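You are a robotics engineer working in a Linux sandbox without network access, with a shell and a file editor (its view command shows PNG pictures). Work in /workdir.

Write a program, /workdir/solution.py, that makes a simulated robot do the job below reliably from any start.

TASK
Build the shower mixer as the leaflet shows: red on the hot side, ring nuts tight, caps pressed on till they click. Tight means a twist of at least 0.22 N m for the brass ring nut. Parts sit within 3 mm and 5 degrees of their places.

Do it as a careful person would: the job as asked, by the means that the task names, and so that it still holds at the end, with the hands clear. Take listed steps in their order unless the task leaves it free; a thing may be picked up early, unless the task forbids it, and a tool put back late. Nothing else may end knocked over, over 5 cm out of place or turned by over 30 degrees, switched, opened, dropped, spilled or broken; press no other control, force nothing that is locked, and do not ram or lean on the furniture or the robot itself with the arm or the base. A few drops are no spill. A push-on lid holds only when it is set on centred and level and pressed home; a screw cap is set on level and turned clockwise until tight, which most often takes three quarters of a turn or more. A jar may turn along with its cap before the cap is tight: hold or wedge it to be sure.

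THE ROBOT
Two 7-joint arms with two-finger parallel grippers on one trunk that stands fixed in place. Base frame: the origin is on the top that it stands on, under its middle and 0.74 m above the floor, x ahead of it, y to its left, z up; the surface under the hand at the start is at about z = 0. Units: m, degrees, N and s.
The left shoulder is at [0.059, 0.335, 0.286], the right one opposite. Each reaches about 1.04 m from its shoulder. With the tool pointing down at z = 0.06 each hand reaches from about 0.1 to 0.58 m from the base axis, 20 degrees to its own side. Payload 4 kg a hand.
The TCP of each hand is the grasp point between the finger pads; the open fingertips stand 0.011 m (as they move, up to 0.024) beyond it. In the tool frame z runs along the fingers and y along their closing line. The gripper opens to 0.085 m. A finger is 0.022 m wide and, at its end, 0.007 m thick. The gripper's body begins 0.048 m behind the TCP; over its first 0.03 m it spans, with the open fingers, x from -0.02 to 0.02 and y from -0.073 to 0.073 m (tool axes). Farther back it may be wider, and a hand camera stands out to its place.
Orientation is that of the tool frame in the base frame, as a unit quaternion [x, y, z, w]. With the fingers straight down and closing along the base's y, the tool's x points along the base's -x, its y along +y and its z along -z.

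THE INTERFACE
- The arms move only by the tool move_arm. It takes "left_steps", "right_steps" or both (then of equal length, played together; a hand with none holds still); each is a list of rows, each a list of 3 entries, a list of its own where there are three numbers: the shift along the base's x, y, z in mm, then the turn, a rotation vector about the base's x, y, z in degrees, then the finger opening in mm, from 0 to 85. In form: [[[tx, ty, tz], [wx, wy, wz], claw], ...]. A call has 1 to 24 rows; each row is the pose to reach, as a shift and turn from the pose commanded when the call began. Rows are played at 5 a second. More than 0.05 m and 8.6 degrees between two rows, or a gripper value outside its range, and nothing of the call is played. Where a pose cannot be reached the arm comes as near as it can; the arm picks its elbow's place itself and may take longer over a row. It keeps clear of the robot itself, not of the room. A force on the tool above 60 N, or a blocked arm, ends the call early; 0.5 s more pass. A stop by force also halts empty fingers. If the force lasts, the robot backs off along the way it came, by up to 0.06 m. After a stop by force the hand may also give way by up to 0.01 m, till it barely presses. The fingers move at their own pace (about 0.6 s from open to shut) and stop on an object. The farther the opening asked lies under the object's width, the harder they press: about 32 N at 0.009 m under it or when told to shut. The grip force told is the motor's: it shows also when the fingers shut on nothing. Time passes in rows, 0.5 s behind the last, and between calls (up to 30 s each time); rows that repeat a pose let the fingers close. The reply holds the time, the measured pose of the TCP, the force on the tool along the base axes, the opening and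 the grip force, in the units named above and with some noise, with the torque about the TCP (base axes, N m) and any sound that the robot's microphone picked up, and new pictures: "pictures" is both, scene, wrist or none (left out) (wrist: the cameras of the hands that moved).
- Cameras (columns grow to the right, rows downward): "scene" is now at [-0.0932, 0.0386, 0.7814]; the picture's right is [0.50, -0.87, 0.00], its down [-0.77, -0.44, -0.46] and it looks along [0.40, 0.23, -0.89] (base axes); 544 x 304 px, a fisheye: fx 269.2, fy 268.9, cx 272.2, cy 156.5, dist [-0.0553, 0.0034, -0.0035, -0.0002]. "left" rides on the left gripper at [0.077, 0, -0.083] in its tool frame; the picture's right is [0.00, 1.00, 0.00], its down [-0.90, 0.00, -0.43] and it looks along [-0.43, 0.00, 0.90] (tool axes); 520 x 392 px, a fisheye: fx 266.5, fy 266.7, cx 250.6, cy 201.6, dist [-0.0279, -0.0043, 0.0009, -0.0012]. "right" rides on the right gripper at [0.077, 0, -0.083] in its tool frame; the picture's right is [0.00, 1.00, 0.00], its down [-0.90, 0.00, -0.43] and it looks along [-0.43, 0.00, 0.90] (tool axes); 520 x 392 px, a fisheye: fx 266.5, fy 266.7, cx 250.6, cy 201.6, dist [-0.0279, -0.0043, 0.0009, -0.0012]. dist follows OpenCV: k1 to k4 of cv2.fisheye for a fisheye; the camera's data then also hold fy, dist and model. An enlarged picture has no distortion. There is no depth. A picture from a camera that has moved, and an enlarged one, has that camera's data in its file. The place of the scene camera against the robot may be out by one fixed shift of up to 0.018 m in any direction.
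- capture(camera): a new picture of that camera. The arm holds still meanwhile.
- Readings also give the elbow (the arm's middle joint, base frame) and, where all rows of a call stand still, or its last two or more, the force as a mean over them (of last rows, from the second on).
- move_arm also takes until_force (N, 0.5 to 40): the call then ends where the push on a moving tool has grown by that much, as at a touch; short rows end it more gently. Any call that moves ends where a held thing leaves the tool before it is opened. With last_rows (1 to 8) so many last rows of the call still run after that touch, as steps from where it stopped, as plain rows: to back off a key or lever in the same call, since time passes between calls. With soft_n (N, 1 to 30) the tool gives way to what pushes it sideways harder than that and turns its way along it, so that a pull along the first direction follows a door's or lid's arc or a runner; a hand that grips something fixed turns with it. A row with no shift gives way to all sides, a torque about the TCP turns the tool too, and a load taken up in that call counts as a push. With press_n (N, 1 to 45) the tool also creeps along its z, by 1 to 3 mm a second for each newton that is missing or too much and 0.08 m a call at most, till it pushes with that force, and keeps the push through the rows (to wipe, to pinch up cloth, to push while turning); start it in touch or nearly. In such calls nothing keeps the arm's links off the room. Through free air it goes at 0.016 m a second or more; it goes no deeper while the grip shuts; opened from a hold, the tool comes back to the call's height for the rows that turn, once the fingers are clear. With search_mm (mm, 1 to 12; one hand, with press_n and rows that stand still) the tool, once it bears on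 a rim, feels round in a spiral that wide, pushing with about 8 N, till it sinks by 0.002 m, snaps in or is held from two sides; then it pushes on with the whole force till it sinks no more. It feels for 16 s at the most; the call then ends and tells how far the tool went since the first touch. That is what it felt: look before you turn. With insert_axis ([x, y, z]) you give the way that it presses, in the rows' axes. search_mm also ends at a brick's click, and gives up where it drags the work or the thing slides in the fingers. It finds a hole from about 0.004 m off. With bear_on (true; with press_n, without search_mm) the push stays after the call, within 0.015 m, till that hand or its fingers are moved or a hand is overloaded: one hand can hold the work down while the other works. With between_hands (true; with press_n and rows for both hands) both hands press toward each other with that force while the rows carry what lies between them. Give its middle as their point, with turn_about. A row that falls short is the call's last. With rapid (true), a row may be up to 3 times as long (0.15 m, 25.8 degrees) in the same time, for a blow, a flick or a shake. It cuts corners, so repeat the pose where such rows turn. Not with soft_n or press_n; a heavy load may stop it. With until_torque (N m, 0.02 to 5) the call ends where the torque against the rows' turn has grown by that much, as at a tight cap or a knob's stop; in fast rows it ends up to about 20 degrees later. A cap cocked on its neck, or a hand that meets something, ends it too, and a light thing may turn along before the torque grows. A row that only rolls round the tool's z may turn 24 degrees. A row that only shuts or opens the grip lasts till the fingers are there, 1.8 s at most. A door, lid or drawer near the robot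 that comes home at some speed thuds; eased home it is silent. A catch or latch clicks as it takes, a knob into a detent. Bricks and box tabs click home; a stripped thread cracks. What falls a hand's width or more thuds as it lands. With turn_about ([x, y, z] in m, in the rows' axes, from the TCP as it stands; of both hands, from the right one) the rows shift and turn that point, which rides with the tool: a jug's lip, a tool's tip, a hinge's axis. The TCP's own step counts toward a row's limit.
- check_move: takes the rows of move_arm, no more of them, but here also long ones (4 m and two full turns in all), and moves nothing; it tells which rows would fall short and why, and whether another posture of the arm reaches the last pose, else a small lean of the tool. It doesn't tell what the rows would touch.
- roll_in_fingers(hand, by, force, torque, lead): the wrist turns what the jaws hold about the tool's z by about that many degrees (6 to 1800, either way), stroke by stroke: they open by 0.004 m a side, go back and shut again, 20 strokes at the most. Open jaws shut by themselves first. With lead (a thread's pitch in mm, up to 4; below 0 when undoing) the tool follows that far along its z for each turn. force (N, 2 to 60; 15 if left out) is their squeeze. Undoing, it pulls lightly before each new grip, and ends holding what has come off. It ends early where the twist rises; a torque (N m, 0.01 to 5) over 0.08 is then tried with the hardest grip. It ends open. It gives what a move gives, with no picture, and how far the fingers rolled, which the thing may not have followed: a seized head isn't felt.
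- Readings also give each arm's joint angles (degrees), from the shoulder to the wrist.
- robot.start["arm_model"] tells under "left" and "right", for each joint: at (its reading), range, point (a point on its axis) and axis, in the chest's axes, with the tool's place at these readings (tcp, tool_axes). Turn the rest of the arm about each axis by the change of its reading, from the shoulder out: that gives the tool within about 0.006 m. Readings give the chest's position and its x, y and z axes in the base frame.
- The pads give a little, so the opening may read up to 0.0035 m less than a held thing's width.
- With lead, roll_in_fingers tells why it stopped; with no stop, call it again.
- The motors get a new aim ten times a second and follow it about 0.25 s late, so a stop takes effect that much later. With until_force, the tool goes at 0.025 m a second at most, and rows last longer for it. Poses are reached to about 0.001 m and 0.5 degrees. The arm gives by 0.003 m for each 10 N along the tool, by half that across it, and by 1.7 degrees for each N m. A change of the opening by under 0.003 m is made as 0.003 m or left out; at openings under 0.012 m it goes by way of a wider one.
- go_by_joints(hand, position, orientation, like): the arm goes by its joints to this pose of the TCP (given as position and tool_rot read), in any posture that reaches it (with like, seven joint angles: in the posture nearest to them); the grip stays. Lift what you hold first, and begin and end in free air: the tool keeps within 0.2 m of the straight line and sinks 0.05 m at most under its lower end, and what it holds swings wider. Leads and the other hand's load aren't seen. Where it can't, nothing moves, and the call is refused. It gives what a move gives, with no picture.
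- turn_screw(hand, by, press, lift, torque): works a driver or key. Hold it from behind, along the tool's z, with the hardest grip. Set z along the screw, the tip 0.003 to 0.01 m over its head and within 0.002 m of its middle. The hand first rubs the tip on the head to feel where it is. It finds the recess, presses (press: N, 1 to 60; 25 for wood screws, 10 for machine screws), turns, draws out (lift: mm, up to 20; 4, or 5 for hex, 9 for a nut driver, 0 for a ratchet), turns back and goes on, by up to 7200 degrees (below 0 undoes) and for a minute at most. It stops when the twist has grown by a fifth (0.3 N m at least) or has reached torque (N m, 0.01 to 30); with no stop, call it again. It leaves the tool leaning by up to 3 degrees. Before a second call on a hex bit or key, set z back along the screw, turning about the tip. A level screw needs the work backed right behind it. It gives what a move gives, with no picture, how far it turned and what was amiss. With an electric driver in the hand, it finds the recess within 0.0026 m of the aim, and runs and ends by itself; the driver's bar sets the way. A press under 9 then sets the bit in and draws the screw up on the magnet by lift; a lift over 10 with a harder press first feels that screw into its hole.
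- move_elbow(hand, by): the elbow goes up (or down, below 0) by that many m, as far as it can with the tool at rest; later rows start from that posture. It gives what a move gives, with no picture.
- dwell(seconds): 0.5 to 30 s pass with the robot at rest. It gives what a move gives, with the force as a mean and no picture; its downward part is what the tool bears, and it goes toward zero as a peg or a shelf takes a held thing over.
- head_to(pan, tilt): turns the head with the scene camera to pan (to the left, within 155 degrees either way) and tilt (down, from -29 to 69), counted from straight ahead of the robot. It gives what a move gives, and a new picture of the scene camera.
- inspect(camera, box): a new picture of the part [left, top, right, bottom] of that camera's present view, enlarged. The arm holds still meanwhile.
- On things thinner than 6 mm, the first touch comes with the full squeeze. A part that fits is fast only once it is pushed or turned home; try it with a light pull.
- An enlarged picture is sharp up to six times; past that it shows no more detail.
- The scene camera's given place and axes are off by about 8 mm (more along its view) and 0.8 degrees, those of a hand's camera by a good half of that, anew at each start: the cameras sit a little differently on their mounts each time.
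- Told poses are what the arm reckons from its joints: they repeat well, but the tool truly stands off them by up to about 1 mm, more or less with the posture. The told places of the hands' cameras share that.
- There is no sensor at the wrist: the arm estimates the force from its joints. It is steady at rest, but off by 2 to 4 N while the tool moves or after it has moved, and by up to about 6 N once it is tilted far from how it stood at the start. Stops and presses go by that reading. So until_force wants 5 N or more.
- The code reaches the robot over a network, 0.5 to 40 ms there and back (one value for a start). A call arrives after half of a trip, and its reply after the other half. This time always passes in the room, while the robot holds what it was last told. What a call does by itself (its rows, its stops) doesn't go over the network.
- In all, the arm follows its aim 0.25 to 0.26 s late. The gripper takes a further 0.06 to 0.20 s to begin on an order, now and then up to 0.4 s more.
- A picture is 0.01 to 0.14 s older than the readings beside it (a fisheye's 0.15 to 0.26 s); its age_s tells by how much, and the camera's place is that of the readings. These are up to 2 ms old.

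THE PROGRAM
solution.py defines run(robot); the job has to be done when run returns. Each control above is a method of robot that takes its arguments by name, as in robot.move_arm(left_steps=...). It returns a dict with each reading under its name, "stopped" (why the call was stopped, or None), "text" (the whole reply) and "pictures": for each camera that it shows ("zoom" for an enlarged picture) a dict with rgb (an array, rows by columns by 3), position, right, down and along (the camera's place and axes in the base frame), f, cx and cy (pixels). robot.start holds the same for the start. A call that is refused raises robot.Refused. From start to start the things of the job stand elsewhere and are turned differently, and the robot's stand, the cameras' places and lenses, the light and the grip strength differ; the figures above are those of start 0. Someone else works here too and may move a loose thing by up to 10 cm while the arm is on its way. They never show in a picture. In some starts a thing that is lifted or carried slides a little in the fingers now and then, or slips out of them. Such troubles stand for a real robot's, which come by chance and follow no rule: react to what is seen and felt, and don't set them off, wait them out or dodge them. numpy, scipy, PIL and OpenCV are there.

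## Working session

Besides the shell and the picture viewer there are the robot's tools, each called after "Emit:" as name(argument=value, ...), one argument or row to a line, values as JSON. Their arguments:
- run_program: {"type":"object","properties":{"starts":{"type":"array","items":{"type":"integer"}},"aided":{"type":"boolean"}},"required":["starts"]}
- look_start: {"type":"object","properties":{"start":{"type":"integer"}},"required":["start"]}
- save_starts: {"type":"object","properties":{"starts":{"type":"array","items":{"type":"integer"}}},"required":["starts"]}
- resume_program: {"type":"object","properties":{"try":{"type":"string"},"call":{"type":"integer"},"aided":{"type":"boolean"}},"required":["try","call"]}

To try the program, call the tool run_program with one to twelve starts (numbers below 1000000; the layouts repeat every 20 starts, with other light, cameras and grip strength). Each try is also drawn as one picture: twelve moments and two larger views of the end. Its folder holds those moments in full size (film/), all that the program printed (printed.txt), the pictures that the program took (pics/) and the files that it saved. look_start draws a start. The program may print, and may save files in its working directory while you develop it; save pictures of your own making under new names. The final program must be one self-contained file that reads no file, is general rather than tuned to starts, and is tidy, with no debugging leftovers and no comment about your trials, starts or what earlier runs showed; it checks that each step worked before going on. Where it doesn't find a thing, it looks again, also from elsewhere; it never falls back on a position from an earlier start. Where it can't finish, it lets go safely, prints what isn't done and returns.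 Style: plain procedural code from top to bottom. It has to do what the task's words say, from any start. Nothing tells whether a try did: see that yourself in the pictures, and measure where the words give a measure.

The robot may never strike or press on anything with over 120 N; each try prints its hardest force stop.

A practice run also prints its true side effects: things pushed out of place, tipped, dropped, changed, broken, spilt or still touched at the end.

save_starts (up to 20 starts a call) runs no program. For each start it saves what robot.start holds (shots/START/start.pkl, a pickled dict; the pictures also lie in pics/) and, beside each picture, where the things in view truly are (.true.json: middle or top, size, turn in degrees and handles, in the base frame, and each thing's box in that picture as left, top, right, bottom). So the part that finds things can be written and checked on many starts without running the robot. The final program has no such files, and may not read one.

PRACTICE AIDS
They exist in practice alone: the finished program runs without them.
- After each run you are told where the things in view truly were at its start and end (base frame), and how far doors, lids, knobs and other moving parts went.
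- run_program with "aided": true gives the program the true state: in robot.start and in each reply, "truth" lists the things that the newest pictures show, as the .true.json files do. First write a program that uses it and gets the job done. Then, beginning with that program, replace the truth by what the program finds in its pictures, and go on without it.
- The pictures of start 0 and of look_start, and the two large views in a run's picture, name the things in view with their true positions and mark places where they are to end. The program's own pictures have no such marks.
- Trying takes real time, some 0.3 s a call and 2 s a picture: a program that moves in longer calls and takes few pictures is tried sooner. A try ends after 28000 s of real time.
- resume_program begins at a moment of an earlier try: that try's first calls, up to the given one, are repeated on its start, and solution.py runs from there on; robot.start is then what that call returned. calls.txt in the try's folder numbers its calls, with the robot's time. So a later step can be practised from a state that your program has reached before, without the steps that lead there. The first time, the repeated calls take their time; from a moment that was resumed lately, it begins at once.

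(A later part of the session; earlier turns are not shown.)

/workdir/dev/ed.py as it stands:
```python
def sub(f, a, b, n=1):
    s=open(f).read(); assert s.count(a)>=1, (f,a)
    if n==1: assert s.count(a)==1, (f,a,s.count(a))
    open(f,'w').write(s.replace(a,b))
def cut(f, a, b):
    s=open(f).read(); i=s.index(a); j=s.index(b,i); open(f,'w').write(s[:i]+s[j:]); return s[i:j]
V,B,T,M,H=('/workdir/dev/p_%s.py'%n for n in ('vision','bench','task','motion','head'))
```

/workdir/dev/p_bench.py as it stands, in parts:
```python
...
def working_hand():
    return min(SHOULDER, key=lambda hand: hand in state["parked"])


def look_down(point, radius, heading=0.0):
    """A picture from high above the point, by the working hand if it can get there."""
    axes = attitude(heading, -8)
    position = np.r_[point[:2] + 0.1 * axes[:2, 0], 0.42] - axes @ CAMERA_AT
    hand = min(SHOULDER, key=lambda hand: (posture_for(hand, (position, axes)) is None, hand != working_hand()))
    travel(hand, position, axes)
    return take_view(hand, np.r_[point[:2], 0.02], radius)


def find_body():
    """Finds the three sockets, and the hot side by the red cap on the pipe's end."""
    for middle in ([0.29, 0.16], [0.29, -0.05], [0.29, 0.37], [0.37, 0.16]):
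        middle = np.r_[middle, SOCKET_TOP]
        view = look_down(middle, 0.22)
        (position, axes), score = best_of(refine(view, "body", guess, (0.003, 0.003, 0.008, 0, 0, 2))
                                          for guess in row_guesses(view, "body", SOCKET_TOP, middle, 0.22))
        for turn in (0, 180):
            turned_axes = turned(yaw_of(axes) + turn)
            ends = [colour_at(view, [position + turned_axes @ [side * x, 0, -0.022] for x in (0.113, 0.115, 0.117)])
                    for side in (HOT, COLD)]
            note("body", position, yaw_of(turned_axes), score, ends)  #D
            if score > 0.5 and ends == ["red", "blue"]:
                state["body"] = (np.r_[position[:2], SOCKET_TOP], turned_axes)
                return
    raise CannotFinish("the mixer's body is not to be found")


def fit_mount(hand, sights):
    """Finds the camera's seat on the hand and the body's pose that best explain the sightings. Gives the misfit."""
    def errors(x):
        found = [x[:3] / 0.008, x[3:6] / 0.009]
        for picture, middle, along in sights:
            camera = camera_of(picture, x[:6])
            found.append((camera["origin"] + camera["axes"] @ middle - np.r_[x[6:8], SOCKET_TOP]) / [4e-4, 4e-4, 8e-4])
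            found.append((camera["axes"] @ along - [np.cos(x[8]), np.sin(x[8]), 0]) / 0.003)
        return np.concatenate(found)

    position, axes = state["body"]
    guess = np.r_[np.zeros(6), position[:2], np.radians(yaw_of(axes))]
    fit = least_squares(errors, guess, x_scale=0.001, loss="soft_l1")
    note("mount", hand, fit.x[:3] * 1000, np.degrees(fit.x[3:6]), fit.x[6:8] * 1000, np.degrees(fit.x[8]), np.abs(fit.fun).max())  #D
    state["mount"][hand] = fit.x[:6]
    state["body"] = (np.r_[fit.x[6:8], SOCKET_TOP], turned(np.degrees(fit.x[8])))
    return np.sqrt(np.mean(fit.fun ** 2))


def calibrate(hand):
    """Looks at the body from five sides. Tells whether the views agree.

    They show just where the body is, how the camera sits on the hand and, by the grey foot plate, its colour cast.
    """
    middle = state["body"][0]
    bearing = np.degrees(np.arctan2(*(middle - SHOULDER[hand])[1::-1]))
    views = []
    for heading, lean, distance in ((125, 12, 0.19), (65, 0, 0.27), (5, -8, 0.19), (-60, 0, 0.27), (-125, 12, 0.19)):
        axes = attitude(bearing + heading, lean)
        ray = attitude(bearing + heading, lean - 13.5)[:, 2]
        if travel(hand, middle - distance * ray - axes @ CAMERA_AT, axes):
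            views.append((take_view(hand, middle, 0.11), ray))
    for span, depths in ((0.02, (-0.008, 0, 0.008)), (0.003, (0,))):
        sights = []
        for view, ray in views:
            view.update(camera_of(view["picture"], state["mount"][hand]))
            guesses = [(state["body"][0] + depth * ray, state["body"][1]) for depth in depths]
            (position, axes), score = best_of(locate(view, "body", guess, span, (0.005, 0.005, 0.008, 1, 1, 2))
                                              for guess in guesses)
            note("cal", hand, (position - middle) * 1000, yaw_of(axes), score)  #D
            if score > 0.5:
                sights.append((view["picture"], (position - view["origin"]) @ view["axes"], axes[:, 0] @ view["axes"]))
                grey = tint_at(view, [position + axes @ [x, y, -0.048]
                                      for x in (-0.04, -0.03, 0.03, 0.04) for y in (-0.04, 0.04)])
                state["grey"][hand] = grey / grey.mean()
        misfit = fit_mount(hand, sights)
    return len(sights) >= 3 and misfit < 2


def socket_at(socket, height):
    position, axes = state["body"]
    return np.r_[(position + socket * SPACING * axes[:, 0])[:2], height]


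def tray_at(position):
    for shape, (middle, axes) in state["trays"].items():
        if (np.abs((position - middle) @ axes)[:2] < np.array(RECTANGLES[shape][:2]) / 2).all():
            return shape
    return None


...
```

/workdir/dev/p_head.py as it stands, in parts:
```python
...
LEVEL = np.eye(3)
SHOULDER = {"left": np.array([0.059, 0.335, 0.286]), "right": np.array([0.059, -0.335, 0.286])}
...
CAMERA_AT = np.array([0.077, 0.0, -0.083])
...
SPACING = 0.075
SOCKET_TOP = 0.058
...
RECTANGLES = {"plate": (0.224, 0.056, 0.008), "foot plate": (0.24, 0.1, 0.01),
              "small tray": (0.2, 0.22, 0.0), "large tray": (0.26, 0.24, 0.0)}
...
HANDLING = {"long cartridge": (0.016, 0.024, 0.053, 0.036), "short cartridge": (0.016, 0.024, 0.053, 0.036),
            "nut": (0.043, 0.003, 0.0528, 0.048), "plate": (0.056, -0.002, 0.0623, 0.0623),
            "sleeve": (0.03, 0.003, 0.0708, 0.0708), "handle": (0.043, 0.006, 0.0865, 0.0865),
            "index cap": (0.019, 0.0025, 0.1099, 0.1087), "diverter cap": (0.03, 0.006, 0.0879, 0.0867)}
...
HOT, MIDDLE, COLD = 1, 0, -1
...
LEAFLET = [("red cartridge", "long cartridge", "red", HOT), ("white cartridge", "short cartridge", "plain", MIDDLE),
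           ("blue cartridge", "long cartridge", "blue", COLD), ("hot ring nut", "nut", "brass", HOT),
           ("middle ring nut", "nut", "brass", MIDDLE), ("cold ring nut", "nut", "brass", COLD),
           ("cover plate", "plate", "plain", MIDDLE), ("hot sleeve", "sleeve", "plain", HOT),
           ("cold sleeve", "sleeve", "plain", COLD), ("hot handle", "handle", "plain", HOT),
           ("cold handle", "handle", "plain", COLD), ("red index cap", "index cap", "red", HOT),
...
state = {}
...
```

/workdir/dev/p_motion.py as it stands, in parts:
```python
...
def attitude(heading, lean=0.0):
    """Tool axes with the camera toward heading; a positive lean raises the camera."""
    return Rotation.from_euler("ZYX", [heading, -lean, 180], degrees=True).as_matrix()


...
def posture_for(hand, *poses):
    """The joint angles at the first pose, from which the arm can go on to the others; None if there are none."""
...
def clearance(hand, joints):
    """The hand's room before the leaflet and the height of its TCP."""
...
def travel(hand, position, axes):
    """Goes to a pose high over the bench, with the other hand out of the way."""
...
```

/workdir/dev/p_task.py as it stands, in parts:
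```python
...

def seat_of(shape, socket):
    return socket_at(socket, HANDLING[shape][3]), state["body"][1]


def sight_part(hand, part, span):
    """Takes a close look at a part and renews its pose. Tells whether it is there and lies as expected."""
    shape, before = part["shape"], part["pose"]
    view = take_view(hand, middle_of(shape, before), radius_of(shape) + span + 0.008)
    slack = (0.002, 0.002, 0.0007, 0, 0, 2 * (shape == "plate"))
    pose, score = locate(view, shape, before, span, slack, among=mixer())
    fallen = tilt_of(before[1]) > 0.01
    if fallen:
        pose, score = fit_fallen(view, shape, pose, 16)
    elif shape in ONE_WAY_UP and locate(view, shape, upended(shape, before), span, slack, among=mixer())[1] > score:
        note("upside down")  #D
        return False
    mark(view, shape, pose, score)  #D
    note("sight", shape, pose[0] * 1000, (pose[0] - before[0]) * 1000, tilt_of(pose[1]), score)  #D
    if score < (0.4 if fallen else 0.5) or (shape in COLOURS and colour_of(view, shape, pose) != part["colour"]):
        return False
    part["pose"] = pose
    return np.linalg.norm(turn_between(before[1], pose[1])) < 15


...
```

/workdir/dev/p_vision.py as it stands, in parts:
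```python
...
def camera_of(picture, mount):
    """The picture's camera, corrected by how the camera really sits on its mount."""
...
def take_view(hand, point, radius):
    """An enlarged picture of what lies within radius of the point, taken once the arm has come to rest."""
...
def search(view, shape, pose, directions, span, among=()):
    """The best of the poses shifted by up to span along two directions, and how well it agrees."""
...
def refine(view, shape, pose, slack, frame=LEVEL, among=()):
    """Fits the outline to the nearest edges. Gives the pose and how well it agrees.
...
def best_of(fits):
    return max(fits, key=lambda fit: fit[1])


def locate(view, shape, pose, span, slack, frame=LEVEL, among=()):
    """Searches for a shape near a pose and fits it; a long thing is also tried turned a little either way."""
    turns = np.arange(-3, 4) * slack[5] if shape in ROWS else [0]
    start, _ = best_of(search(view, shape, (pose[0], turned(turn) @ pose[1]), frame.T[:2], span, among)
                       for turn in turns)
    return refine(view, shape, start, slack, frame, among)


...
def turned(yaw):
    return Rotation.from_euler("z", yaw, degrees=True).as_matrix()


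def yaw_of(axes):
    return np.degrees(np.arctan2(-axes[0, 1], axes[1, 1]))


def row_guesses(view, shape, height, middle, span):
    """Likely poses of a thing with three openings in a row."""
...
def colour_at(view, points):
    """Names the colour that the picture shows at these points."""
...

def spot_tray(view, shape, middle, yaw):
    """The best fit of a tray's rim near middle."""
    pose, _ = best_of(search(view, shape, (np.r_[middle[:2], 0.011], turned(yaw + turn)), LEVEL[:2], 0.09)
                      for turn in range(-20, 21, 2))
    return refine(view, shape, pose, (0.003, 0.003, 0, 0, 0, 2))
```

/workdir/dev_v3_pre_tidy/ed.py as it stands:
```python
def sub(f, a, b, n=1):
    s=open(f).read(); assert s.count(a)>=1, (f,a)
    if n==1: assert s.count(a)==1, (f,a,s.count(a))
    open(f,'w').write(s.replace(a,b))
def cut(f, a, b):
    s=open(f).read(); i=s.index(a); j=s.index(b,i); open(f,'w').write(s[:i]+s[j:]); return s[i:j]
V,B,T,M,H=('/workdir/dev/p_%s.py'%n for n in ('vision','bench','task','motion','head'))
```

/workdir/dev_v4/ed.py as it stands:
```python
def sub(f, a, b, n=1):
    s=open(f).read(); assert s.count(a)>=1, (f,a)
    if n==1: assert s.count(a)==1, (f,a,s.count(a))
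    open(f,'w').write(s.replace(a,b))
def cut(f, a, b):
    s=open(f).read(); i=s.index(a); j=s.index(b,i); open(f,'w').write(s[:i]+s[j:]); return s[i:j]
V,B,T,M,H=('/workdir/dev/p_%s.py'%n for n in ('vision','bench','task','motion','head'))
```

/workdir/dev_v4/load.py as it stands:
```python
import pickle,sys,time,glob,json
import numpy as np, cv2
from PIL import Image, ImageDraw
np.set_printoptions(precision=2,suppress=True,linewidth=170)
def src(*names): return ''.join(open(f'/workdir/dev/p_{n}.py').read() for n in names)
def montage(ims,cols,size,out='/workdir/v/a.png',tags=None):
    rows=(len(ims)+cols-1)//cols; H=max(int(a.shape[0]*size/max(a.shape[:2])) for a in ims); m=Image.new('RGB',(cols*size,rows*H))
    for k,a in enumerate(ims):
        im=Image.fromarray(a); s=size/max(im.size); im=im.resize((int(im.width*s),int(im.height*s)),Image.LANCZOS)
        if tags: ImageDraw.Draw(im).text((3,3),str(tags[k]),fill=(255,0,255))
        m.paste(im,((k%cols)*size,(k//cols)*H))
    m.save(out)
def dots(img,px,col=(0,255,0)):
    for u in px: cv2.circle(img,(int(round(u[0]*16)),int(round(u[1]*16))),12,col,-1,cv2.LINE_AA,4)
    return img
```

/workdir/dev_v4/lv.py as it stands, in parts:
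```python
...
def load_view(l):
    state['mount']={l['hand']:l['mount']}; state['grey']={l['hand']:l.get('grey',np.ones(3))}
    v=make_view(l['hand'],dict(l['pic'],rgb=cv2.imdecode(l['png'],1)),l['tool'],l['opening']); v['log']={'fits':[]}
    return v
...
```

```bash
cd /workdir; for d in runs/0{2[2-9],3[0-6]}_*; do [ -f $d/log.txt ] && grep -E "^# mount" $d/log.txt | awk 'NR%2==0' | sed -E 's/^# mount (\w+) \[([^]]*)\] \[([^]]*)\].*/\2 \3/'; done | sort -u > /tmp/m.txt; python3 -c "
import numpy as np
m=np.loadtxt('/tmp/m.txt'); print(len(m), m.std(0).round(2), np.abs(m).max(0).round(2)); print(np.sort(m[:,2]).round(0))"; awk '/CHECKPOINT s13/{p=1} p{print}' runs/036_start49/log.txt | grep -E "^# (changed|fallen|turn|sight|scan|release|plan)| view " | sed -E 's/^[0-9]+ view/v/' | tr '\n' '|' | sed -E 's/\|v ([0-9]+)\|#/\nv\1/g; s/\|#/\n#/g' | cut -c1-260 | head -70
```

```text
112 [3.04 2.92 5.21 0.24 0.26 0.21] [ 9.2   6.96 12.68  0.64  0.97  1.04]
[-12. -11. -10. -10. -10. -10.  -9.  -9.  -9.  -8.  -8.  -7.  -7.  -7.
  -7.  -7.  -6.  -6.  -6.  -6.  -6.  -6.  -6.  -6.  -6.  -6.  -6.  -6.
  -5.  -5.  -5.  -5.  -5.  -5.  -5.  -5.  -4.  -4.  -4.  -4.  -4.  -4.
  -4.  -4.  -4.  -3.  -3.  -3.  -3.  -2.  -2.  -2.  -2.  -2.  -2.  -2.
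  -2.  -2.  -2.  -2.  -2.  -1.  -1.  -1.  -1.  -0.  -0.  -0.   0.   0.
   1.   1.   1.   1.   1.   2.   2.   2.   2.   2.   2.   2.   2.   2.
   3.   3.   4.   4.   4.   4.   4.   4.   4.   4.   4.   4.   5.   5.
   5.   6.   6.   6.   6.   6.   7.   7.   7.   7.   9.   9.  10.  13.]
# plan diverter cap [0.2513 -0.246 0.004] ((1.308, left, 0, 285, 299.6), (inf, right, 0, 0, 434.6))
v91 sight diverter cap [250.1 -246.8 4.222] [-1.131 -0.8524 0.2218] 0 0.7535
v92 sight diverter cap [250.1 -246.3 4.178] [0.01151 0.4747 -0.04388] 0 0.7934
v93 scan
v94 scan
v95 scan|v 96|v 97|v 98
v99 scan
v100 scan
v101 scan|v 102|v 103
v104 changed ([193 -268], [296 119], [370 -200], [368 -121], [339 -203], [305 207], [289 39], [347 325], [324 211], [271 169], [284 246], [344 448], [320 37], [307 169], [348 309], [289 186], [271 10], [395 338], [263 135], [263 106])|v 105
v106 fallen ([204.2 -265.7 10.39], 87.92, 0.3985) ([205.2 -284.4 42.54], 86.49, 0.3434) ([204 -265.8 9.668], 93.75, 0.4109)|v 107
v108 fallen ([292 109.6 63.88], 71.46, 0.3081) ([293.8 130.8 69.44], 71.28, 0.3194) ([292.5 108.5 66.12], 108.2, 0.2186)|v 109|v 110|v 111|v 112|v 113
v114 fallen ([281 19.32 28.76], 71.91, 0.4248) ([279 19.11 26.2], 108.6, 0.395) ([304.8 19.83 98.89], 85.07, 0.3336) ([279.4 19.23 27.59], 108.5, 0.4028)|v 115|v 116
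v117 fallen ([362.4 215.8 108.4], 76.95, 0.3452) ([338.1 194.7 5.816], 77.05, 0.2606) ([361.1 216.6 100.2], 97.8, 0.3127)|v 118
v119 fallen ([283 190.8 41.28], 73.43, 0.2724) ([278.9 192.9 28.04], 104.9, 0.2827)|v 120
v121 fallen ([280.8 223.5 33.85], 107.9, 0.4002) ([280.7 223.5 32.52], 73.5, 0.4027) ([277.4 254.3 27.25], 103.6, 0.2694) ([279.4 223.5 33.44], 73.49, 0.4142)|v 122|v 123
v124 fallen ([300.1 11.53 -34.97], 93.08, 0.3874) ([300.5 10.24 -33.4], 87.88, 0.2622)|v 125|v 126|v 127
v128 fallen ([277 170.4 19.71], 108.6, 0.2929) ([278.9 170.7 24.31], 72.42, 0.3071)|v 129
v130 fallen ([279.6 11.09 17.78], 92.66, 0.4309) ([274.3 14.86 12.46], 106.3, 0.3989) ([278 14.27 23.91], 74.01, 0.3905) ([293 22.44 80.52], 75.17, 0.3692) ([278.4 9.81 14.23], 89.46, 0.3594)|v 131|v 132
v133 fallen ([275 146.2 14.24], 105, 0.2805) ([270.9 147.6 2.707], 76.35, 0.1947)
v134 turn diverter cap [0.2795 -0.001101 0.01834] 92.66 ((108.7, left, 130, 97.05, 40, 0), (111.3, left, 140, 97.05, 50, 0), (112.8, right, 130, 97.05, 40, 0))
v135 sight diverter cap [277 -1.559 11.46] [-2.519 -0.4589 -6.88] 92.2 0.3815
# turn diverter cap [0.2795 -0.001101 0.01834] 92.66 ((112.8, right, 130, 97.05, 40, 0), (122.4, right, -120, 277.1, -30, 0), (122.8, right, 120, 97.05, 30, 0))
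v136 sight diverter cap [280.1 0.5521 29.25] [0.5973 1.653 10.9] 93.29 0.38
# turn diverter cap [0.2795 -0.001101 0.01834] 92.66 ((163.7, left, 130, 97.05, 40, 0), (166.3, left, 140, 97.05, 50, 0), (167.8, right, 130, 97.05, 40, 0))
v137 sight diverter cap [279 -0.6326 27.46] [-0.5016 0.468 9.117] 92.95 0.3936
# turn diverter cap [0.2795 -0.001101 0.01834] 92.66 ((167.8, right, 130, 97.05, 40, 0), (177.4, right, -120, 277.1, -30, 0), (177.8, right, 120, 97.05, 30, 0))
v138 sight diverter cap [277.9 -0.2834 12.31] [-1.55 0.8172 -6.031] 93.11 0.3886
# turn diverter cap [0.2795 -0.001101 0.01834] 92.66 ((218.7, left, 130, 97.05, 40, 0), (221.3, left, 140, 97.05, 50, 0), (222.8, right, 130, 97.05, 40, 0))
v139 sight diverter cap [278.3 -1.068 20.05] [-1.179 0.03222 1.711] 93.16 0.3775
# turn diverter cap [0.2795 -0.001101 0.01834] 92.66 ((222.8, right, 130, 97.05, 40, 0), (232.4, right, -120, 277.1, -30, 0), (232.8, right, 120, 97.05, 30, 0))
v140 sight diverter cap [276 -0.4185 8.025] [-3.501 0.682 -10.32] 92.2 0.3604
# turn diverter cap [0.2795 -0.001101 0.01834] 92.66 ((273.7, left, 130, 97.05, 40, 0), (276.3, left, 140, 97.05, 50, 0), (277.8, right, 130, 97.05, 40, 0))
v141 sight diverter cap [278.8 -0.8047 26.17] [-0.66 0.2958 7.83] 93.52 0.3838
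# turn diverter cap [0.2795 -0.001101 0.01834] 92.66 ((277.8, right, 130, 97.05, 40, 0), (287.4, right, -120, 277.1, -30, 0), (287.8, right, 120, 97.05, 30, 0))
v142 sight diverter cap [280.2 0.5823 28.64] [0.6723 1.683 10.3] 93.25 0.382
v143 scan
v144 scan
v145 scan|v 146|v 147
v148 changed ([194 -267], [372 -201], [297 119], [366 -121], [341 -202], [350 326], [308 207], [290 39], [319 37], [323 212], [263 105], [345 449], [306 169], [291 185], [272 169], [283 246], [322 21], [292 213], [345 310], [271 9], [393 335])|v 149
v150 fallen ([204.3 -265.8 10.15], 87.62, 0.404) ([207.9 -283.7 49.8], 86.44, 0.3219) ([202.1 -267.7 14.9], 71.11, 0.256) ([204.2 -265.9 10.25], 93.93, 0.445)|v 151|v 152
v153 fallen ([282.5 110 34.89], 71.36, 0.3672) ([290 122.6 57.56], 71.24, 0.3129) ([290.3 132.2 58.38], 71.26, 0.3388) ([282.5 109.8 28.73], 107.3, 0.2442) ([289.8 109.9 57.78], 108.3, 0.219)|v 154|v 155|v 156|v 157
v158 fallen ([319.6 225.1 31.57], 91.35, 0.2679) ([316.4 226.2 19.39], 89.03, 0.2842)|v 159
v160 fallen ([280.8 19.05 29.2], 70.6, 0.4042) ([279 18.79 25.78], 108.5, 0.3936) ([312.4 21.25 123.4], 84.8, 0.3201) ([279.1 18.81 26.21], 108.5, 0.399)|v 161|v 162
v163 fallen ([336.1 224.1 -4.268], 77.02, 0.3475) ([315.8 198.8 8.379], 102.9, 0.3732) ([334.7 224.8 -9.17], 102.2, 0.2215)|v 164|v 165|v 166|v 167|v 168
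v169 fallen ([288.8 192.9 63.88], 74.34, 0.2597) ([279.1 192.6 29.03], 105, 0.2538)|v 170
v171 fallen ([281 223.7 34.5], 107.9, 0.3783) ([280.5 223.6 31.73], 73.67, 0.3853) ([279.8 223.7 34.73], 73.46, 0.4217)|v 172
v173 fallen ([340.7 15.25 22.67], 76.92, 0.354) ([350 13.55 50.19], 87.67, 0.4437) ([311.9 12.98 18.66], 100.4, 0.2908) ([347.5 15.93 52.43], 102, 0.2556) ([340.2 15.2 21.22], 101.8, 0.3117)|v 174
v175 fallen ([282.8 225 24.76], 84.3, 0.3945) ([298.3 217.5 86.07], 107.8, 0.3451) ([281.4 226 21], 94.74, 0.4008)|v 176|v 177
v178 fallen ([275.8 14.74 17.13], 106.1, 0.4125) ([276.7 14.71 16.86], 75.22, 0.4195) ([290.2 11.47 60.11], 92.18, 0.3867) ([289.7 22.3 67.56], 73.89, 0.3409) ([277 14.22 22.44], 75.08, 0.3622)
v179 turn diverter cap [0.1988 -0.2768 0.01109] 93.93 ((28.69, right, 60, 78.59, 40, 0), (30.56, right, 70, 78.59, 50, 0), (30.87, right, -30, -108.9, -10, 0))
v180 sight diverter cap [200.4 -276.2 18.92] [1.536 0.6587 7.839] 89.77 0.6864
# turn diverter cap [0.2004 -0.2762 0.01892] 89.77 ((34.19, right, 50, 33.12, 30, 0), (37.13, right, 60, 33.12, 40, 0), (38.9, right, -30, 213.1, -10, 0))
v181 sight diverter cap [200.2 -275.5 19.12] [-0.1704 0.6425 0.1951] 89.73 0.6766
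v182 sight diverter cap [200.3 -276 19.17] [0.07523 -0.4283 0.05262] 89.68 0.746
# release ((2.625, [0.1941 0.02528 0.02988], 315), (2.668, [0.1691 0.02528 0.02988], 315))
v183 scan pl.divert[198, 20, 0]0.79
# plan diverter cap [0.1977 0.02047 0] ((2.029, right, 0, 142.5, 434.6), (3.588, right, 5, 60, 434.6))
v184 sight diverter cap [196.6 20.14 -0.06591] [-1.077 -0.3308 -0.06591] 0 0.8415
v185 sight diverter cap [196.9 20.15 0.3794] [0.3325 0.01029 0.4453] 0 0.788|v 186|v 187|
```

```bash
cd /workdir; python3 dev/lv.py 036_start49 105 106 130 180 182 135
```

```text
(no output)
```

View /workdir/v/a.png

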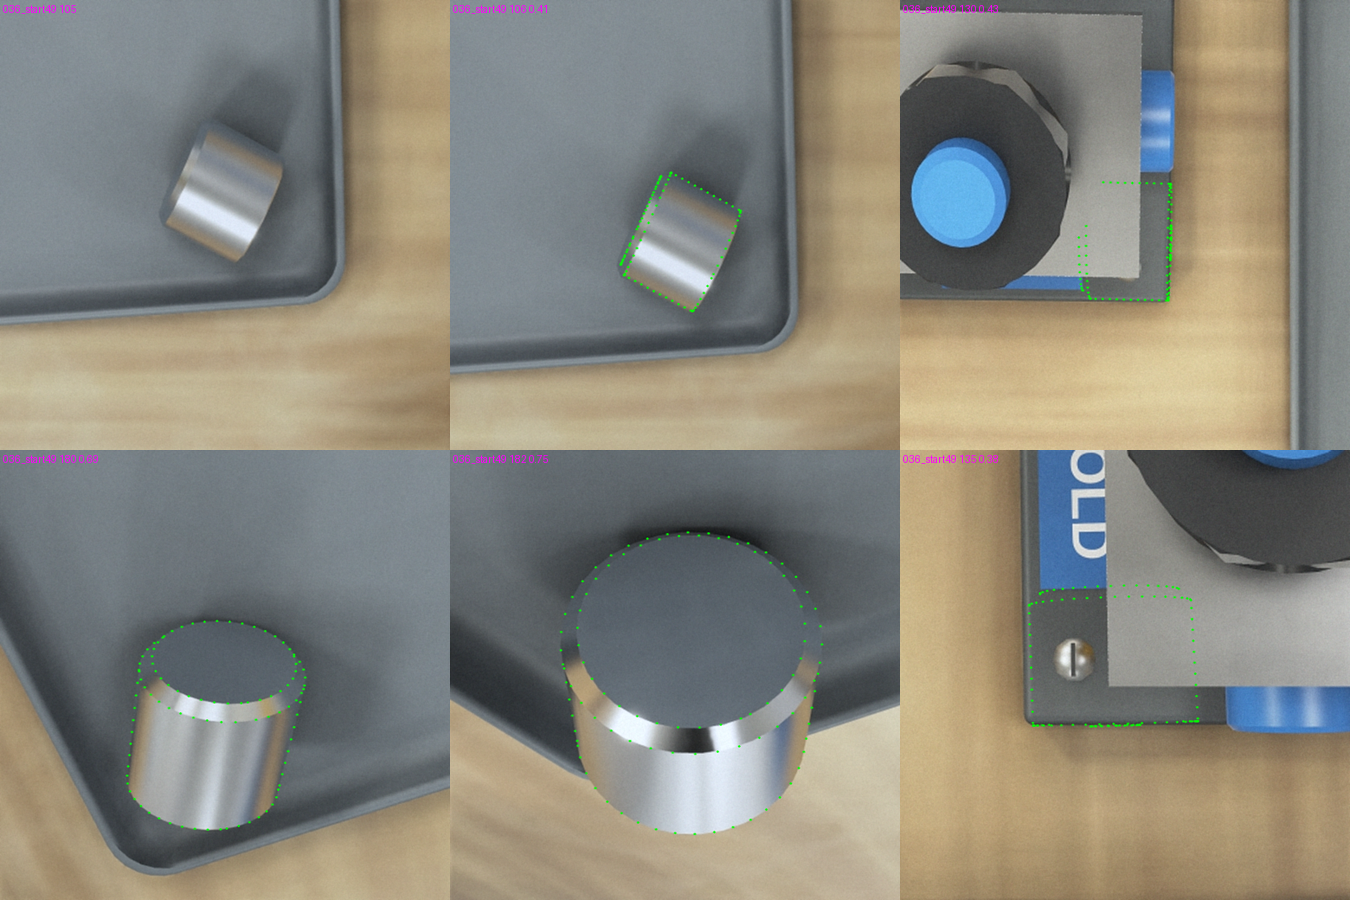

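```bash
cd /workdir; cp -r dev dev_v5; cat > dev/t24.py <<'EOF'
# find_body with injected depth offsets
import sys, glob; sys.path.insert(0,'/workdir/dev')
from lv import *
exec(src('bench'))
def note(*a): pass
for run in sys.argv[1:]:
    V=pickle.load(open(f'/workdir/runs/{run}/log.pkl','rb'))['views']
    l=V[0]; mount=[x for x in V if x['hand']==l['hand']][-1]['mount']
    v=load_view(l); out=[]
    for d in (-28,-20,-14,-8,0,8,14,20,28):
        m=mount.copy(); m[2]+=d/1000; v.update(camera_of(v['picture'],m))
        middle=np.r_[0.29,0.16,SOCKET_TOP]
        (position, axes), score = best_of(refine(v, "body", guess, (0.003, 0.003, 0.008, 0, 0, 2)) for guess in row_guesses(v, "body", SOCKET_TOP, middle, 0.22))
        ta=turned(90) if abs(abs(yaw_of(axes))-90)<10 else axes
        ends = [colour_at(v, [position + ta @ [side * x, 0, -0.022] for x in (0.113, 0.115, 0.117)]) for side in (HOT, COLD)]
        out.append(f"{d}:{score:.2f}{'' if ends==['red','blue'] else 'X'}({position[2]*1000:.0f})")
    print(run,l['hand'],*out)
EOF
python3 dev/t24.py 036_start49 036_start50 036_start57 036_start60 036_start111
```

```text
036_start49 left -28:0.67X(65) -20:0.80(70) -14:0.81(67) -8:0.81(63) 0:0.81(57) 8:0.81(51) 14:0.81(47) 20:0.80(43) 28:0.65(45)
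036_start50 left -28:0.55X(63) -20:0.63(67) -14:0.64(64) -8:0.68(62) 0:0.68(57) 8:0.68(51) 14:0.66(48) 20:0.65(44) 28:0.50(50)
036_start57 left -28:0.49X(63) -20:0.57(67) -14:0.61(65) -8:0.64(62) 0:0.64(57) 8:0.63(51) 14:0.61(48) 20:0.58(45) 28:0.45(50)
036_start60 left -28:0.59X(63) -20:0.74(70) -14:0.77(67) -8:0.78(63) 0:0.78(57) 8:0.77(52) 14:0.77(47) 20:0.76(43) 28:0.58(47)
036_start111 left -28:0.60X(64) -20:0.66(64) -14:0.76(67) -8:0.76(63) 0:0.76(58) 8:0.76(52) 14:0.75(48) 20:0.74(44) 28:0.71(39)
```

```bash
cd /workdir; python3 - <<'EOF'
exec(open('/workdir/dev/ed.py').read())
# A: calibration
sub(B,'''    for span, depths in ((0.02, (-0.008, 0, 0.008)), (0.003, (0,))):''',
      '''    for span, depths in ((0.02, np.linspace(-0.024, 0.024, 13)), (0.003, (-0.004, 0, 0.004))):''')
sub(B,'''    return np.sqrt(np.mean(fit.fun ** 2))
''','''    return np.abs(fit.fun[6:]).max(initial=0)
''')
sub(B,'''    return len(sights) >= 3 and misfit < 2
''','''    return len(sights) >= 3 and misfit < 2.8
''')
sub(B,"that best explain the sightings. Gives the misfit.","that best explain the sightings. Gives the misfit.")
# D: slanted look
cut(B,'def look_down(','def find_body(')
sub(B,'def find_body(','''def look_down(point, radius, headings=(0,), aside=0.1, height=0.42):
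    """A picture from above and to one side of the point, by the working hand if it can get there."""
    ways = []
    for hand in SHOULDER:
        for heading in headings:
            axes = attitude(heading, -8)
            position = np.r_[point[:2] + aside * axes[:2, 0], height] - axes @ CAMERA_AT
            joints = posture_for(hand, (position, axes))
            if joints is not None and clearance(hand, joints)[0] > 0:
                ways.append((hand != working_hand(), hand, position, axes))
    if ways:
        travel(*min(ways, key=lambda way: way[0])[1:])
    return take_view(working_hand(), np.r_[point[:2], 0.02], radius)


def find_body(''')
EOF
grep -n "look_down\|working_hand\|\"parked\"" dev/p_*.py
```

```text
dev/p_bench.py:5:def working_hand():
dev/p_bench.py:6:    return min(SHOULDER, key=lambda hand: hand in state["parked"])
dev/p_bench.py:9:def look_down(point, radius, headings=(0,), aside=0.1, height=0.42):
dev/p_bench.py:18:                ways.append((hand != working_hand(), hand, position, axes))
dev/p_bench.py:21:    return take_view(working_hand(), np.r_[point[:2], 0.02], radius)
dev/p_bench.py:28:        view = look_down(middle, 0.22)
dev/p_bench.py:156:        view = look_down(middle, 0.21, heading)
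dev/p_bench.py:199:        view = look_down(place, 2 * radius_of(shape) + 0.02)
dev/p_bench.py:304:            cost = first + second + 0.4 * lean + 4 * (hand in state["parked"])
dev/p_motion.py:177:    state["parked"].discard(hand)
dev/p_motion.py:184:    if hand not in state["parked"] and cruise(hand, SHOULDER[hand] + [0.26, 0.27 * side, 0.06], attitude(20 * side)):
dev/p_motion.py:185:        state["parked"].add(hand)
dev/p_task.py:142:    scan(look_down(point, 0.17), np.r_[point[:2], 0], 0.16)
dev/p_task.py:357:            let_go(working_hand())
dev/p_task.py:358:            pose = on_mixer(working_hand(), shape, socket)
```

```bash
cd /workdir; python3 - <<'EOF'
exec(open('/workdir/dev/ed.py').read())
cut(B,'def look_down(','def find_body(')
sub(B,'def find_body(','''def look_down(point, radius, headings=(0,), aside=0.1, height=0.42):
    """A picture from above and to one side of the point, by the working hand if it can get there."""
    point = np.r_[point[:2], 0.02]
    for hand in sorted(SHOULDER, key=lambda hand: hand != working_hand()):
        for heading in headings:
            axes = attitude(heading, -8)
            position = np.r_[point[:2] + aside * axes[:2, 0], height] - axes @ CAMERA_AT
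            joints = posture_for(hand, (position, axes))
            if joints is not None and clearance(hand, joints)[0] > -0.005:
                travel(hand, position, axes)
                return take_view(hand, point, radius)
    return take_view(working_hand(), point, radius)


def find_body(''')
sub(B,'look_down(middle, 0.21, heading)','look_down(middle, 0.21, [heading])')
cut(V,'def spot_tray(','    return refine(view, shape, pose, (0.003, 0.003, 0, 0, 0, 2))')
sub(V,'    return refine(view, shape, pose, (0.003, 0.003, 0, 0, 0, 2))','''def spot_rectangle(view, shape, middle, yaw):
    """The best fit of a tray's rim or of the mixer's foot plate near middle."""
    middle = np.r_[middle[:2], 0.011 - RECTANGLES[shape][2]]
    pose, _ = best_of(search(view, shape, (middle, turned(yaw + turn)), LEVEL[:2], 0.09) for turn in range(-20, 21, 2))
    return refine(view, shape, pose, (0.003, 0.003, 0, 0, 0, 2))''')
sub(B,'spot_tray(','spot_rectangle(')
EOF
cat > dev/t25.py <<'EOF'
# foot plate fits on logged overviews
import sys, glob; sys.path.insert(0,'/workdir/dev')
from lv import *
rng=np.random.default_rng(0)
for run in sys.argv[1:]:
    V=pickle.load(open(f'/workdir/runs/{run}/log.pkl','rb'))['views']
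    k=int(run.split('start')[1])%20
    B=np.array((0.26,0.17) if k==11 else (0.31,0.22) if k in (0,6,8,15,19) else (0.31,0.12))
    for i,l in enumerate(V):
        if i>10 and l['radius']>0.16 and np.linalg.norm(l['point'][:2]-B)<0.13:
            v=load_view(l); t=time.time()
            (p,a),s=spot_rectangle(v,'foot plate',B+rng.normal(size=2)*0.02,90+rng.normal()*4)
            (p2,a2),s2=refine(v,'foot plate',(p,a),(0.003,0.003,0.005,0,0,2))
            print(run,i,len(l['built']),((p[:2]-B)*1000).round(1),round(yaw_of(a),2),round(s,2),'|',((p2-np.r_[B,0])*1000).round(1),round(s2,2),round(time.time()-t,1))
EOF
python3 dev/t25.py 036_start49 036_start50 036_start52 036_start58 036_start111 036_start60 036_start57
```

```text
036_start49 12 0 [ 0.4 -1. ] 89.55 0.74 | [ 0.  -0.8 -1.2] 0.79 0.5
036_start49 40 5 [ 0.7 -0.9] 89.53 0.72 | [ 0.2 -0.7 -1.8] 0.78 0.4
036_start49 48 5 [ 0.6 -1.2] 89.45 0.71 | [ 0.3 -1.1 -1.8] 0.76 0.4
036_start49 94 13 [ 1.1 -1.8] 90.06 0.63 | [ 0.4 -1.5 -2.5] 0.68 0.4
036_start49 100 13 [ 0.4 -1.2] 89.67 0.61 | [-0.1 -1.3 -2.9] 0.66 0.4
036_start49 103 13 [ 0.8 -1.2] 89.62 0.65 | [ 0.2 -1.2 -1.9] 0.69 0.5
036_start49 144 13 [ 0.8 -0.1] 89.78 0.72 | [ 0.8 -0.1  0.9] 0.72 0.4
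036_start49 147 13 [ 1.2 -0.8] 89.47 0.65 | [ 0.6 -0.9 -1.5] 0.66 0.4
036_start50 12 0 [-0.3 -2.2] 90.46 0.68 | [-1.4 -0.6 -4.3] 0.79 0.4
036_start50 25 2 [ 0.7 -2.2] 90.59 0.66 | [-0.7 -0.6 -4.4] 0.76 0.5
036_start52 12 0 [ 0.1 -1.3] 90.48 0.76 | [-0.7 -1.2 -2.6] 0.85 0.5
036_start52 29 3 [ 0.5 -1.3] 91.05 0.75 | [-0.3 -1.  -2. ] 0.82 0.5
036_start58 12 0 [-1.2  0.7] 90.01 0.81 | [-1.4  0.7 -0.1] 0.82 0.4
036_start58 37 4 [-6.8 -4.2] 86.79 0.8 | [-7.3 -4.2 -0.2] 0.82 0.4
036_start58 49 4 [-6.6 -4.5] 87.08 0.8 | [-7.4 -4.5 -0.9] 0.82 0.5
036_start58 52 4 [-6.8 -4.3] 87.02 0.81 | [-7.4 -4.3 -0.6] 0.82 0.5
036_start111 11 0 [-1.4 -0.6] 90.06 0.72 | [-1.6 -0.6  0.1] 0.73 0.5
036_start60 11 0 [-2.1 -2.8] 90.17 0.72 | [-2.6 -1.8 -2.4] 0.82 0.5
036_start57 12 0 [ 0.3 -1.5] 91.52 0.55 | [-1.7 -0.7 -3.7] 0.74 0.4
```

```bash
cd /workdir; python3 - <<'EOF'
exec(open('/workdir/dev/ed.py').read())
cut(T,'def seat_of(','def sight_part(')
sub(B,'def tray_at(','''def seat_of(shape, socket):
    return socket_at(socket, HANDLING[shape][3]), state["body"][1]


def follow_body(view):
    """Notes if the mixer has shifted, going by its foot plate and then by what tops its outer sockets."""
    steps, ends = LEAFLET[:len(state["built"])], []
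    (middle, axes), _ = spot_rectangle(view, "foot plate", state["body"][0], yaw_of(state["body"][1]))
    for side in (HOT, COLD):
        parts = [(shape, HANDLING[shape][3]) for _, shape, _, socket in steps if socket == side]
        shape, height = parts[-1] if parts else ("socket", SOCKET_TOP)
        guess = (np.r_[(middle + side * SPACING * axes[:, 0])[:2], height], LEVEL)
        ends.append(locate(view, shape, guess, 0.005, (0.002, 0.002, 0.0002, 0, 0, 0)))
    hot, cold = (pose[0][:2] for pose, _ in ends)
    shift = max(np.linalg.norm(end - socket_at(side, 0)[:2]) for end, side in ((hot, HOT), (cold, COLD)))
    note("follow", shift, np.linalg.norm(hot - cold), (hot + cold) / 2, np.degrees(np.arctan2(*(hot - cold)[::-1])), [score for _, score in ends])  #D
    if shift > 0.003 and min(score for _, score in ends) > 0.4 and abs(np.linalg.norm(hot - cold) - 2 * SPACING) < 0.002:
        state["body"] = (np.r_[(hot + cold) / 2, SOCKET_TOP], turned(np.degrees(np.arctan2(*(hot - cold)[::-1]))))
        state["built"] = [(shape, seat_of(shape, socket)) for _, shape, _, socket in steps]


def tray_at(''')
EOF
cat > dev/t26.py <<'EOF'
# follow_body on logged overviews
import sys, glob, os; sys.path.insert(0,'/workdir/dev')
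from lv import *
exec(src('bench'))
np.set_printoptions(precision=4, suppress=True)
def note(tag,shift,d,mid,yaw,sc): print(run,i,len(l['built']),f"shift {shift*1000:.1f} d {d*1000:.1f}",((mid-B)*1000).round(1),round(yaw,2),np.round(sc,2))
for f in sorted(sum([glob.glob(f'/workdir/runs/{a}*/log.pkl') for a in sys.argv[1:]],[])):
    run=f.split('/')[-2]
    try: V=pickle.load(open(f,'rb'))['views']
    except Exception: continue
    k=int(run.split('start')[1])%20
    B=np.array((0.26,0.17) if k==11 else (0.31,0.22) if k in (0,6,8,15,19) else (0.31,0.12))
    for i,l in enumerate(V):
        if i>8 and l['radius']>0.16 and np.linalg.norm(l['point'][:2]-B)<0.05 and 'png' in l:
            v=load_view(l); state['body']=(np.r_[B,SOCKET_TOP],turned(90)); state['built']=list(l['built'])
            follow_body(v)
EOF
python3 dev/t26.py 036 032 031; grep -h "^# target" runs/0{26,32,36}_*/log.txt | grep -v xxx | awk '{print $NF}' | sort -n | awk '{a[NR]=$1} END{print NR; for(i=1;i<=60;i++) printf "%s ", a[i]; print ""}'
```

```text
031_start13 12 0 shift 1.1 d 149.8 [0.8 0.4] 89.74 [0.86 0.81]
031_start13 17 0 shift 1.1 d 149.7 [0.7 0.3] 89.69 [0.87 0.85]
031_start13 23 0 shift 0.9 d 149.7 [0.5 0.5] 89.72 [0.87 0.83]
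031_start13 26 0 shift 1.1 d 149.7 [0.7 0.4] 89.69 [0.85 0.85]
031_start13 46 0 shift 1.7 d 149.1 [-0.2  1.1] 89.65 [0.82 0.88]
031_start13 49 0 shift 1.2 d 149.8 [0.8 0.5] 89.74 [0.85 0.85]
031_start13 55 0 shift 1.2 d 149.8 [ 0.5 -0.6] 89.67 [0.89 0.81]
031_start13 58 0 shift 1.2 d 149.7 [0.8 0.1] 89.71 [0.87 0.82]
031_start2 12 0 shift 1.8 d 149.5 [1.5 0.3] 89.81 [0.7  0.75]
031_start2 17 0 shift 1.8 d 149.3 [1.6 0.1] 89.84 [0.67 0.74]
031_start2 23 0 shift 2.0 d 149.4 [1.7 0.5] 89.76 [0.7  0.74]
031_start2 26 0 shift 1.9 d 149.5 [1.7 0.1] 89.84 [0.69 0.77]
031_start2 67 5 shift 1.6 d 151.5 [ 1.3 -0.6] 89.73 [0.46 0.58]
031_start2 79 5 shift 1.4 d 151.3 [ 0.9 -0.6] 89.69 [0.48 0.56]
031_start2 82 5 shift 1.7 d 150.9 [ 1.2 -0.3] 89.68 [0.45 0.55]
031_start2 120 10 shift 4.9 d 147.7 [0.5 3.5] 90.64 [0.39 0.33]
031_start2 126 10 shift 5.2 d 147.5 [0.1 3.9] 90.48 [0.39 0.25]
031_start2 129 10 shift 5.0 d 147.5 [0.3 3.6] 90.65 [0.37 0.28]
031_start2 158 13 shift 1.6 d 150.6 [ 1.2 -0.2] 89.71 [0.62 0.68]
031_start2 164 13 shift 2.0 d 150.6 [ 1.5 -0.5] 89.68 [0.62 0.63]
031_start2 167 13 shift 1.9 d 150.6 [ 1.5 -0.4] 89.71 [0.6  0.68]
031_start2 180 13 shift 1.7 d 150.6 [ 1.2 -0.2] 89.66 [0.61 0.73]
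031_start2 183 13 shift 1.6 d 150.8 [ 1.3 -0.2] 89.73 [0.63 0.65]
031_start6 12 0 shift 1.4 d 149.5 [0.4 0.9] 90.36 [0.82 0.74]
031_start6 17 0 shift 1.6 d 149.6 [0.7 0.9] 90.3 [0.78 0.76]
031_start6 23 0 shift 1.6 d 149.5 [0.5 1. ] 90.36 [0.83 0.75]
031_start6 26 0 shift 1.4 d 149.5 [0.3 0.9] 90.36 [0.78 0.72]
031_start6 74 5 shift 1.4 d 150.6 [0.4 0.4] 90.73 [0.54 0.6 ]
031_start6 83 5 shift 1.1 d 150.9 [-0.2  0.4] 90.42 [0.55 0.56]
031_start6 86 5 shift 0.9 d 150.9 [-0.1  0.2] 90.47 [0.57 0.6 ]
031_start6 99 5 shift 0.9 d 150.6 [-0.3  0.1] 90.36 [0.79 0.49]
031_start6 102 5 shift 1.1 d 150.9 [0.  0.4] 90.49 [0.53 0.61]
031_start6 108 5 shift 1.0 d 151.3 [0.1 0.1] 90.51 [0.57 0.72]
031_start6 111 5 shift 0.9 d 150.9 [-0.2  0.2] 90.36 [0.54 0.56]
032_start40 11 0 shift 0.9 d 149.4 [-0.2  0.6] 90.32 [0.79 0.68]
032_start40 36 5 shift 0.8 d 150.8 [-0.4  0.1] 90.1 [0.51 0.64]
032_start41 12 0 shift 0.9 d 149.8 [ 0.5 -0.6] 89.96 [0.79 0.77]
032_start41 25 2 shift 1.3 d 149.8 [ 0.6 -0.7] 89.65 [0.67 0.79]
032_start44 12 0 shift 1.4 d 149.6 [0.5 0.9] 90.35 [0.85 0.83]
032_start47 12 0 shift 0.4 d 149.7 [-0.3  0.1] 90.06 [0.83 0.84]
032_start53 12 0 shift 1.3 d 149.3 [0.8 0.5] 90.13 [0.84 0.8 ]
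032_start91 11 0 shift 2.1 d 149.7 [ 1.5 -0.6] 89.6 [0.82 0.76]
032_start91 20 1 shift 2.4 d 149.5 [ 1.6 -0.6] 89.5 [0.69 0.77]
036_start111 11 0 shift 0.7 d 149.9 [-0.5 -0.3] 90.05 [0.84 0.78]
036_start49 12 0 shift 1.5 d 149.6 [ 0.7 -0.5] 89.58 [0.84 0.78]
036_start49 40 5 shift 1.4 d 150.6 [ 1.1 -0.7] 89.76 [0.52 0.72]
036_start49 48 5 shift 1.7 d 150.8 [ 1.1 -1.1] 89.66 [0.55 0.68]
036_start49 94 13 shift 1.8 d 150.5 [ 0.9 -1.3] 89.58 [0.64 0.62]
036_start49 100 13 shift 1.4 d 150.6 [ 0.7 -0.9] 89.54 [0.67 0.62]
036_start49 103 13 shift 1.5 d 150.5 [ 0.7 -1.1] 89.63 [0.65 0.62]
036_start49 144 13 shift 1.4 d 150.5 [ 0.7 -1.1] 89.59 [0.64 0.7 ]
036_start49 147 13 shift 1.6 d 150.5 [ 0.9 -0.9] 89.62 [0.66 0.63]
036_start50 12 0 shift 0.9 d 149.4 [ 0.6 -0.1] 90.27 [0.71 0.68]
036_start50 25 2 shift 1.2 d 150.2 [0.6 0.1] 90.44 [0.56 0.65]
036_start52 12 0 shift 0.8 d 149.6 [ 0.2 -0.4] 90.43 [0.84 0.84]
036_start52 29 3 shift 1.4 d 150.5 [ 0.7 -0.7] 90.24 [0.68 0.67]
036_start54 12 0 shift 0.8 d 149.6 [0.5 0.4] 90.05 [0.83 0.81]
036_start56 12 0 shift 0.7 d 149.3 [0.4 0.3] 89.86 [0.69 0.66]
036_start57 12 0 shift 0.8 d 149.2 [-0.4  0.2] 90.24 [0.65 0.7 ]
036_start58 12 0 shift 0.9 d 150.0 [-0.2  0.8] 90.07 [0.88 0.82]
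036_start58 37 4 shift 13.7 d 150.4 [-8.2 -4.2] 86.25 [0.5  0.61]
036_start58 49 4 shift 13.8 d 150.6 [-7.9 -4.5] 86.13 [0.51 0.6 ]
036_start58 52 4 shift 13.6 d 150.5 [-8.  -4.3] 86.24 [0.51 0.61]
036_start60 11 0 shift 1.4 d 149.6 [-1.1 -0.3] 90.17 [0.81 0.79]
036_start63 12 0 shift 1.5 d 149.3 [0.2 1.1] 90.18 [0.81 0.74]
429
0.03793 0.04844 0.05073 0.0591 0.06422 0.08045 0.09638 0.1071 0.1152 0.1156 0.1216 0.126 0.1403 0.1447 0.1468 0.1496 0.1592 0.1626 0.1793 0.1828 0.1913 0.1922 0.2012 0.3011 0.4538 0.4816 0.5435 0.5689 0.5705 0.5718 0.5844 0.5927 0.5949 0.6102 0.6106 0.6212 0.6276 0.629 0.6328 0.6376 0.6394 0.6428 0.643 0.6569 0.6571 0.6578 0.66 0.6616 0.6621 0.6621 0.6622 0.6631 0.6632 0.6634 0.6644 0.6645 0.6672 0.6673 0.6687 0.6701 
```

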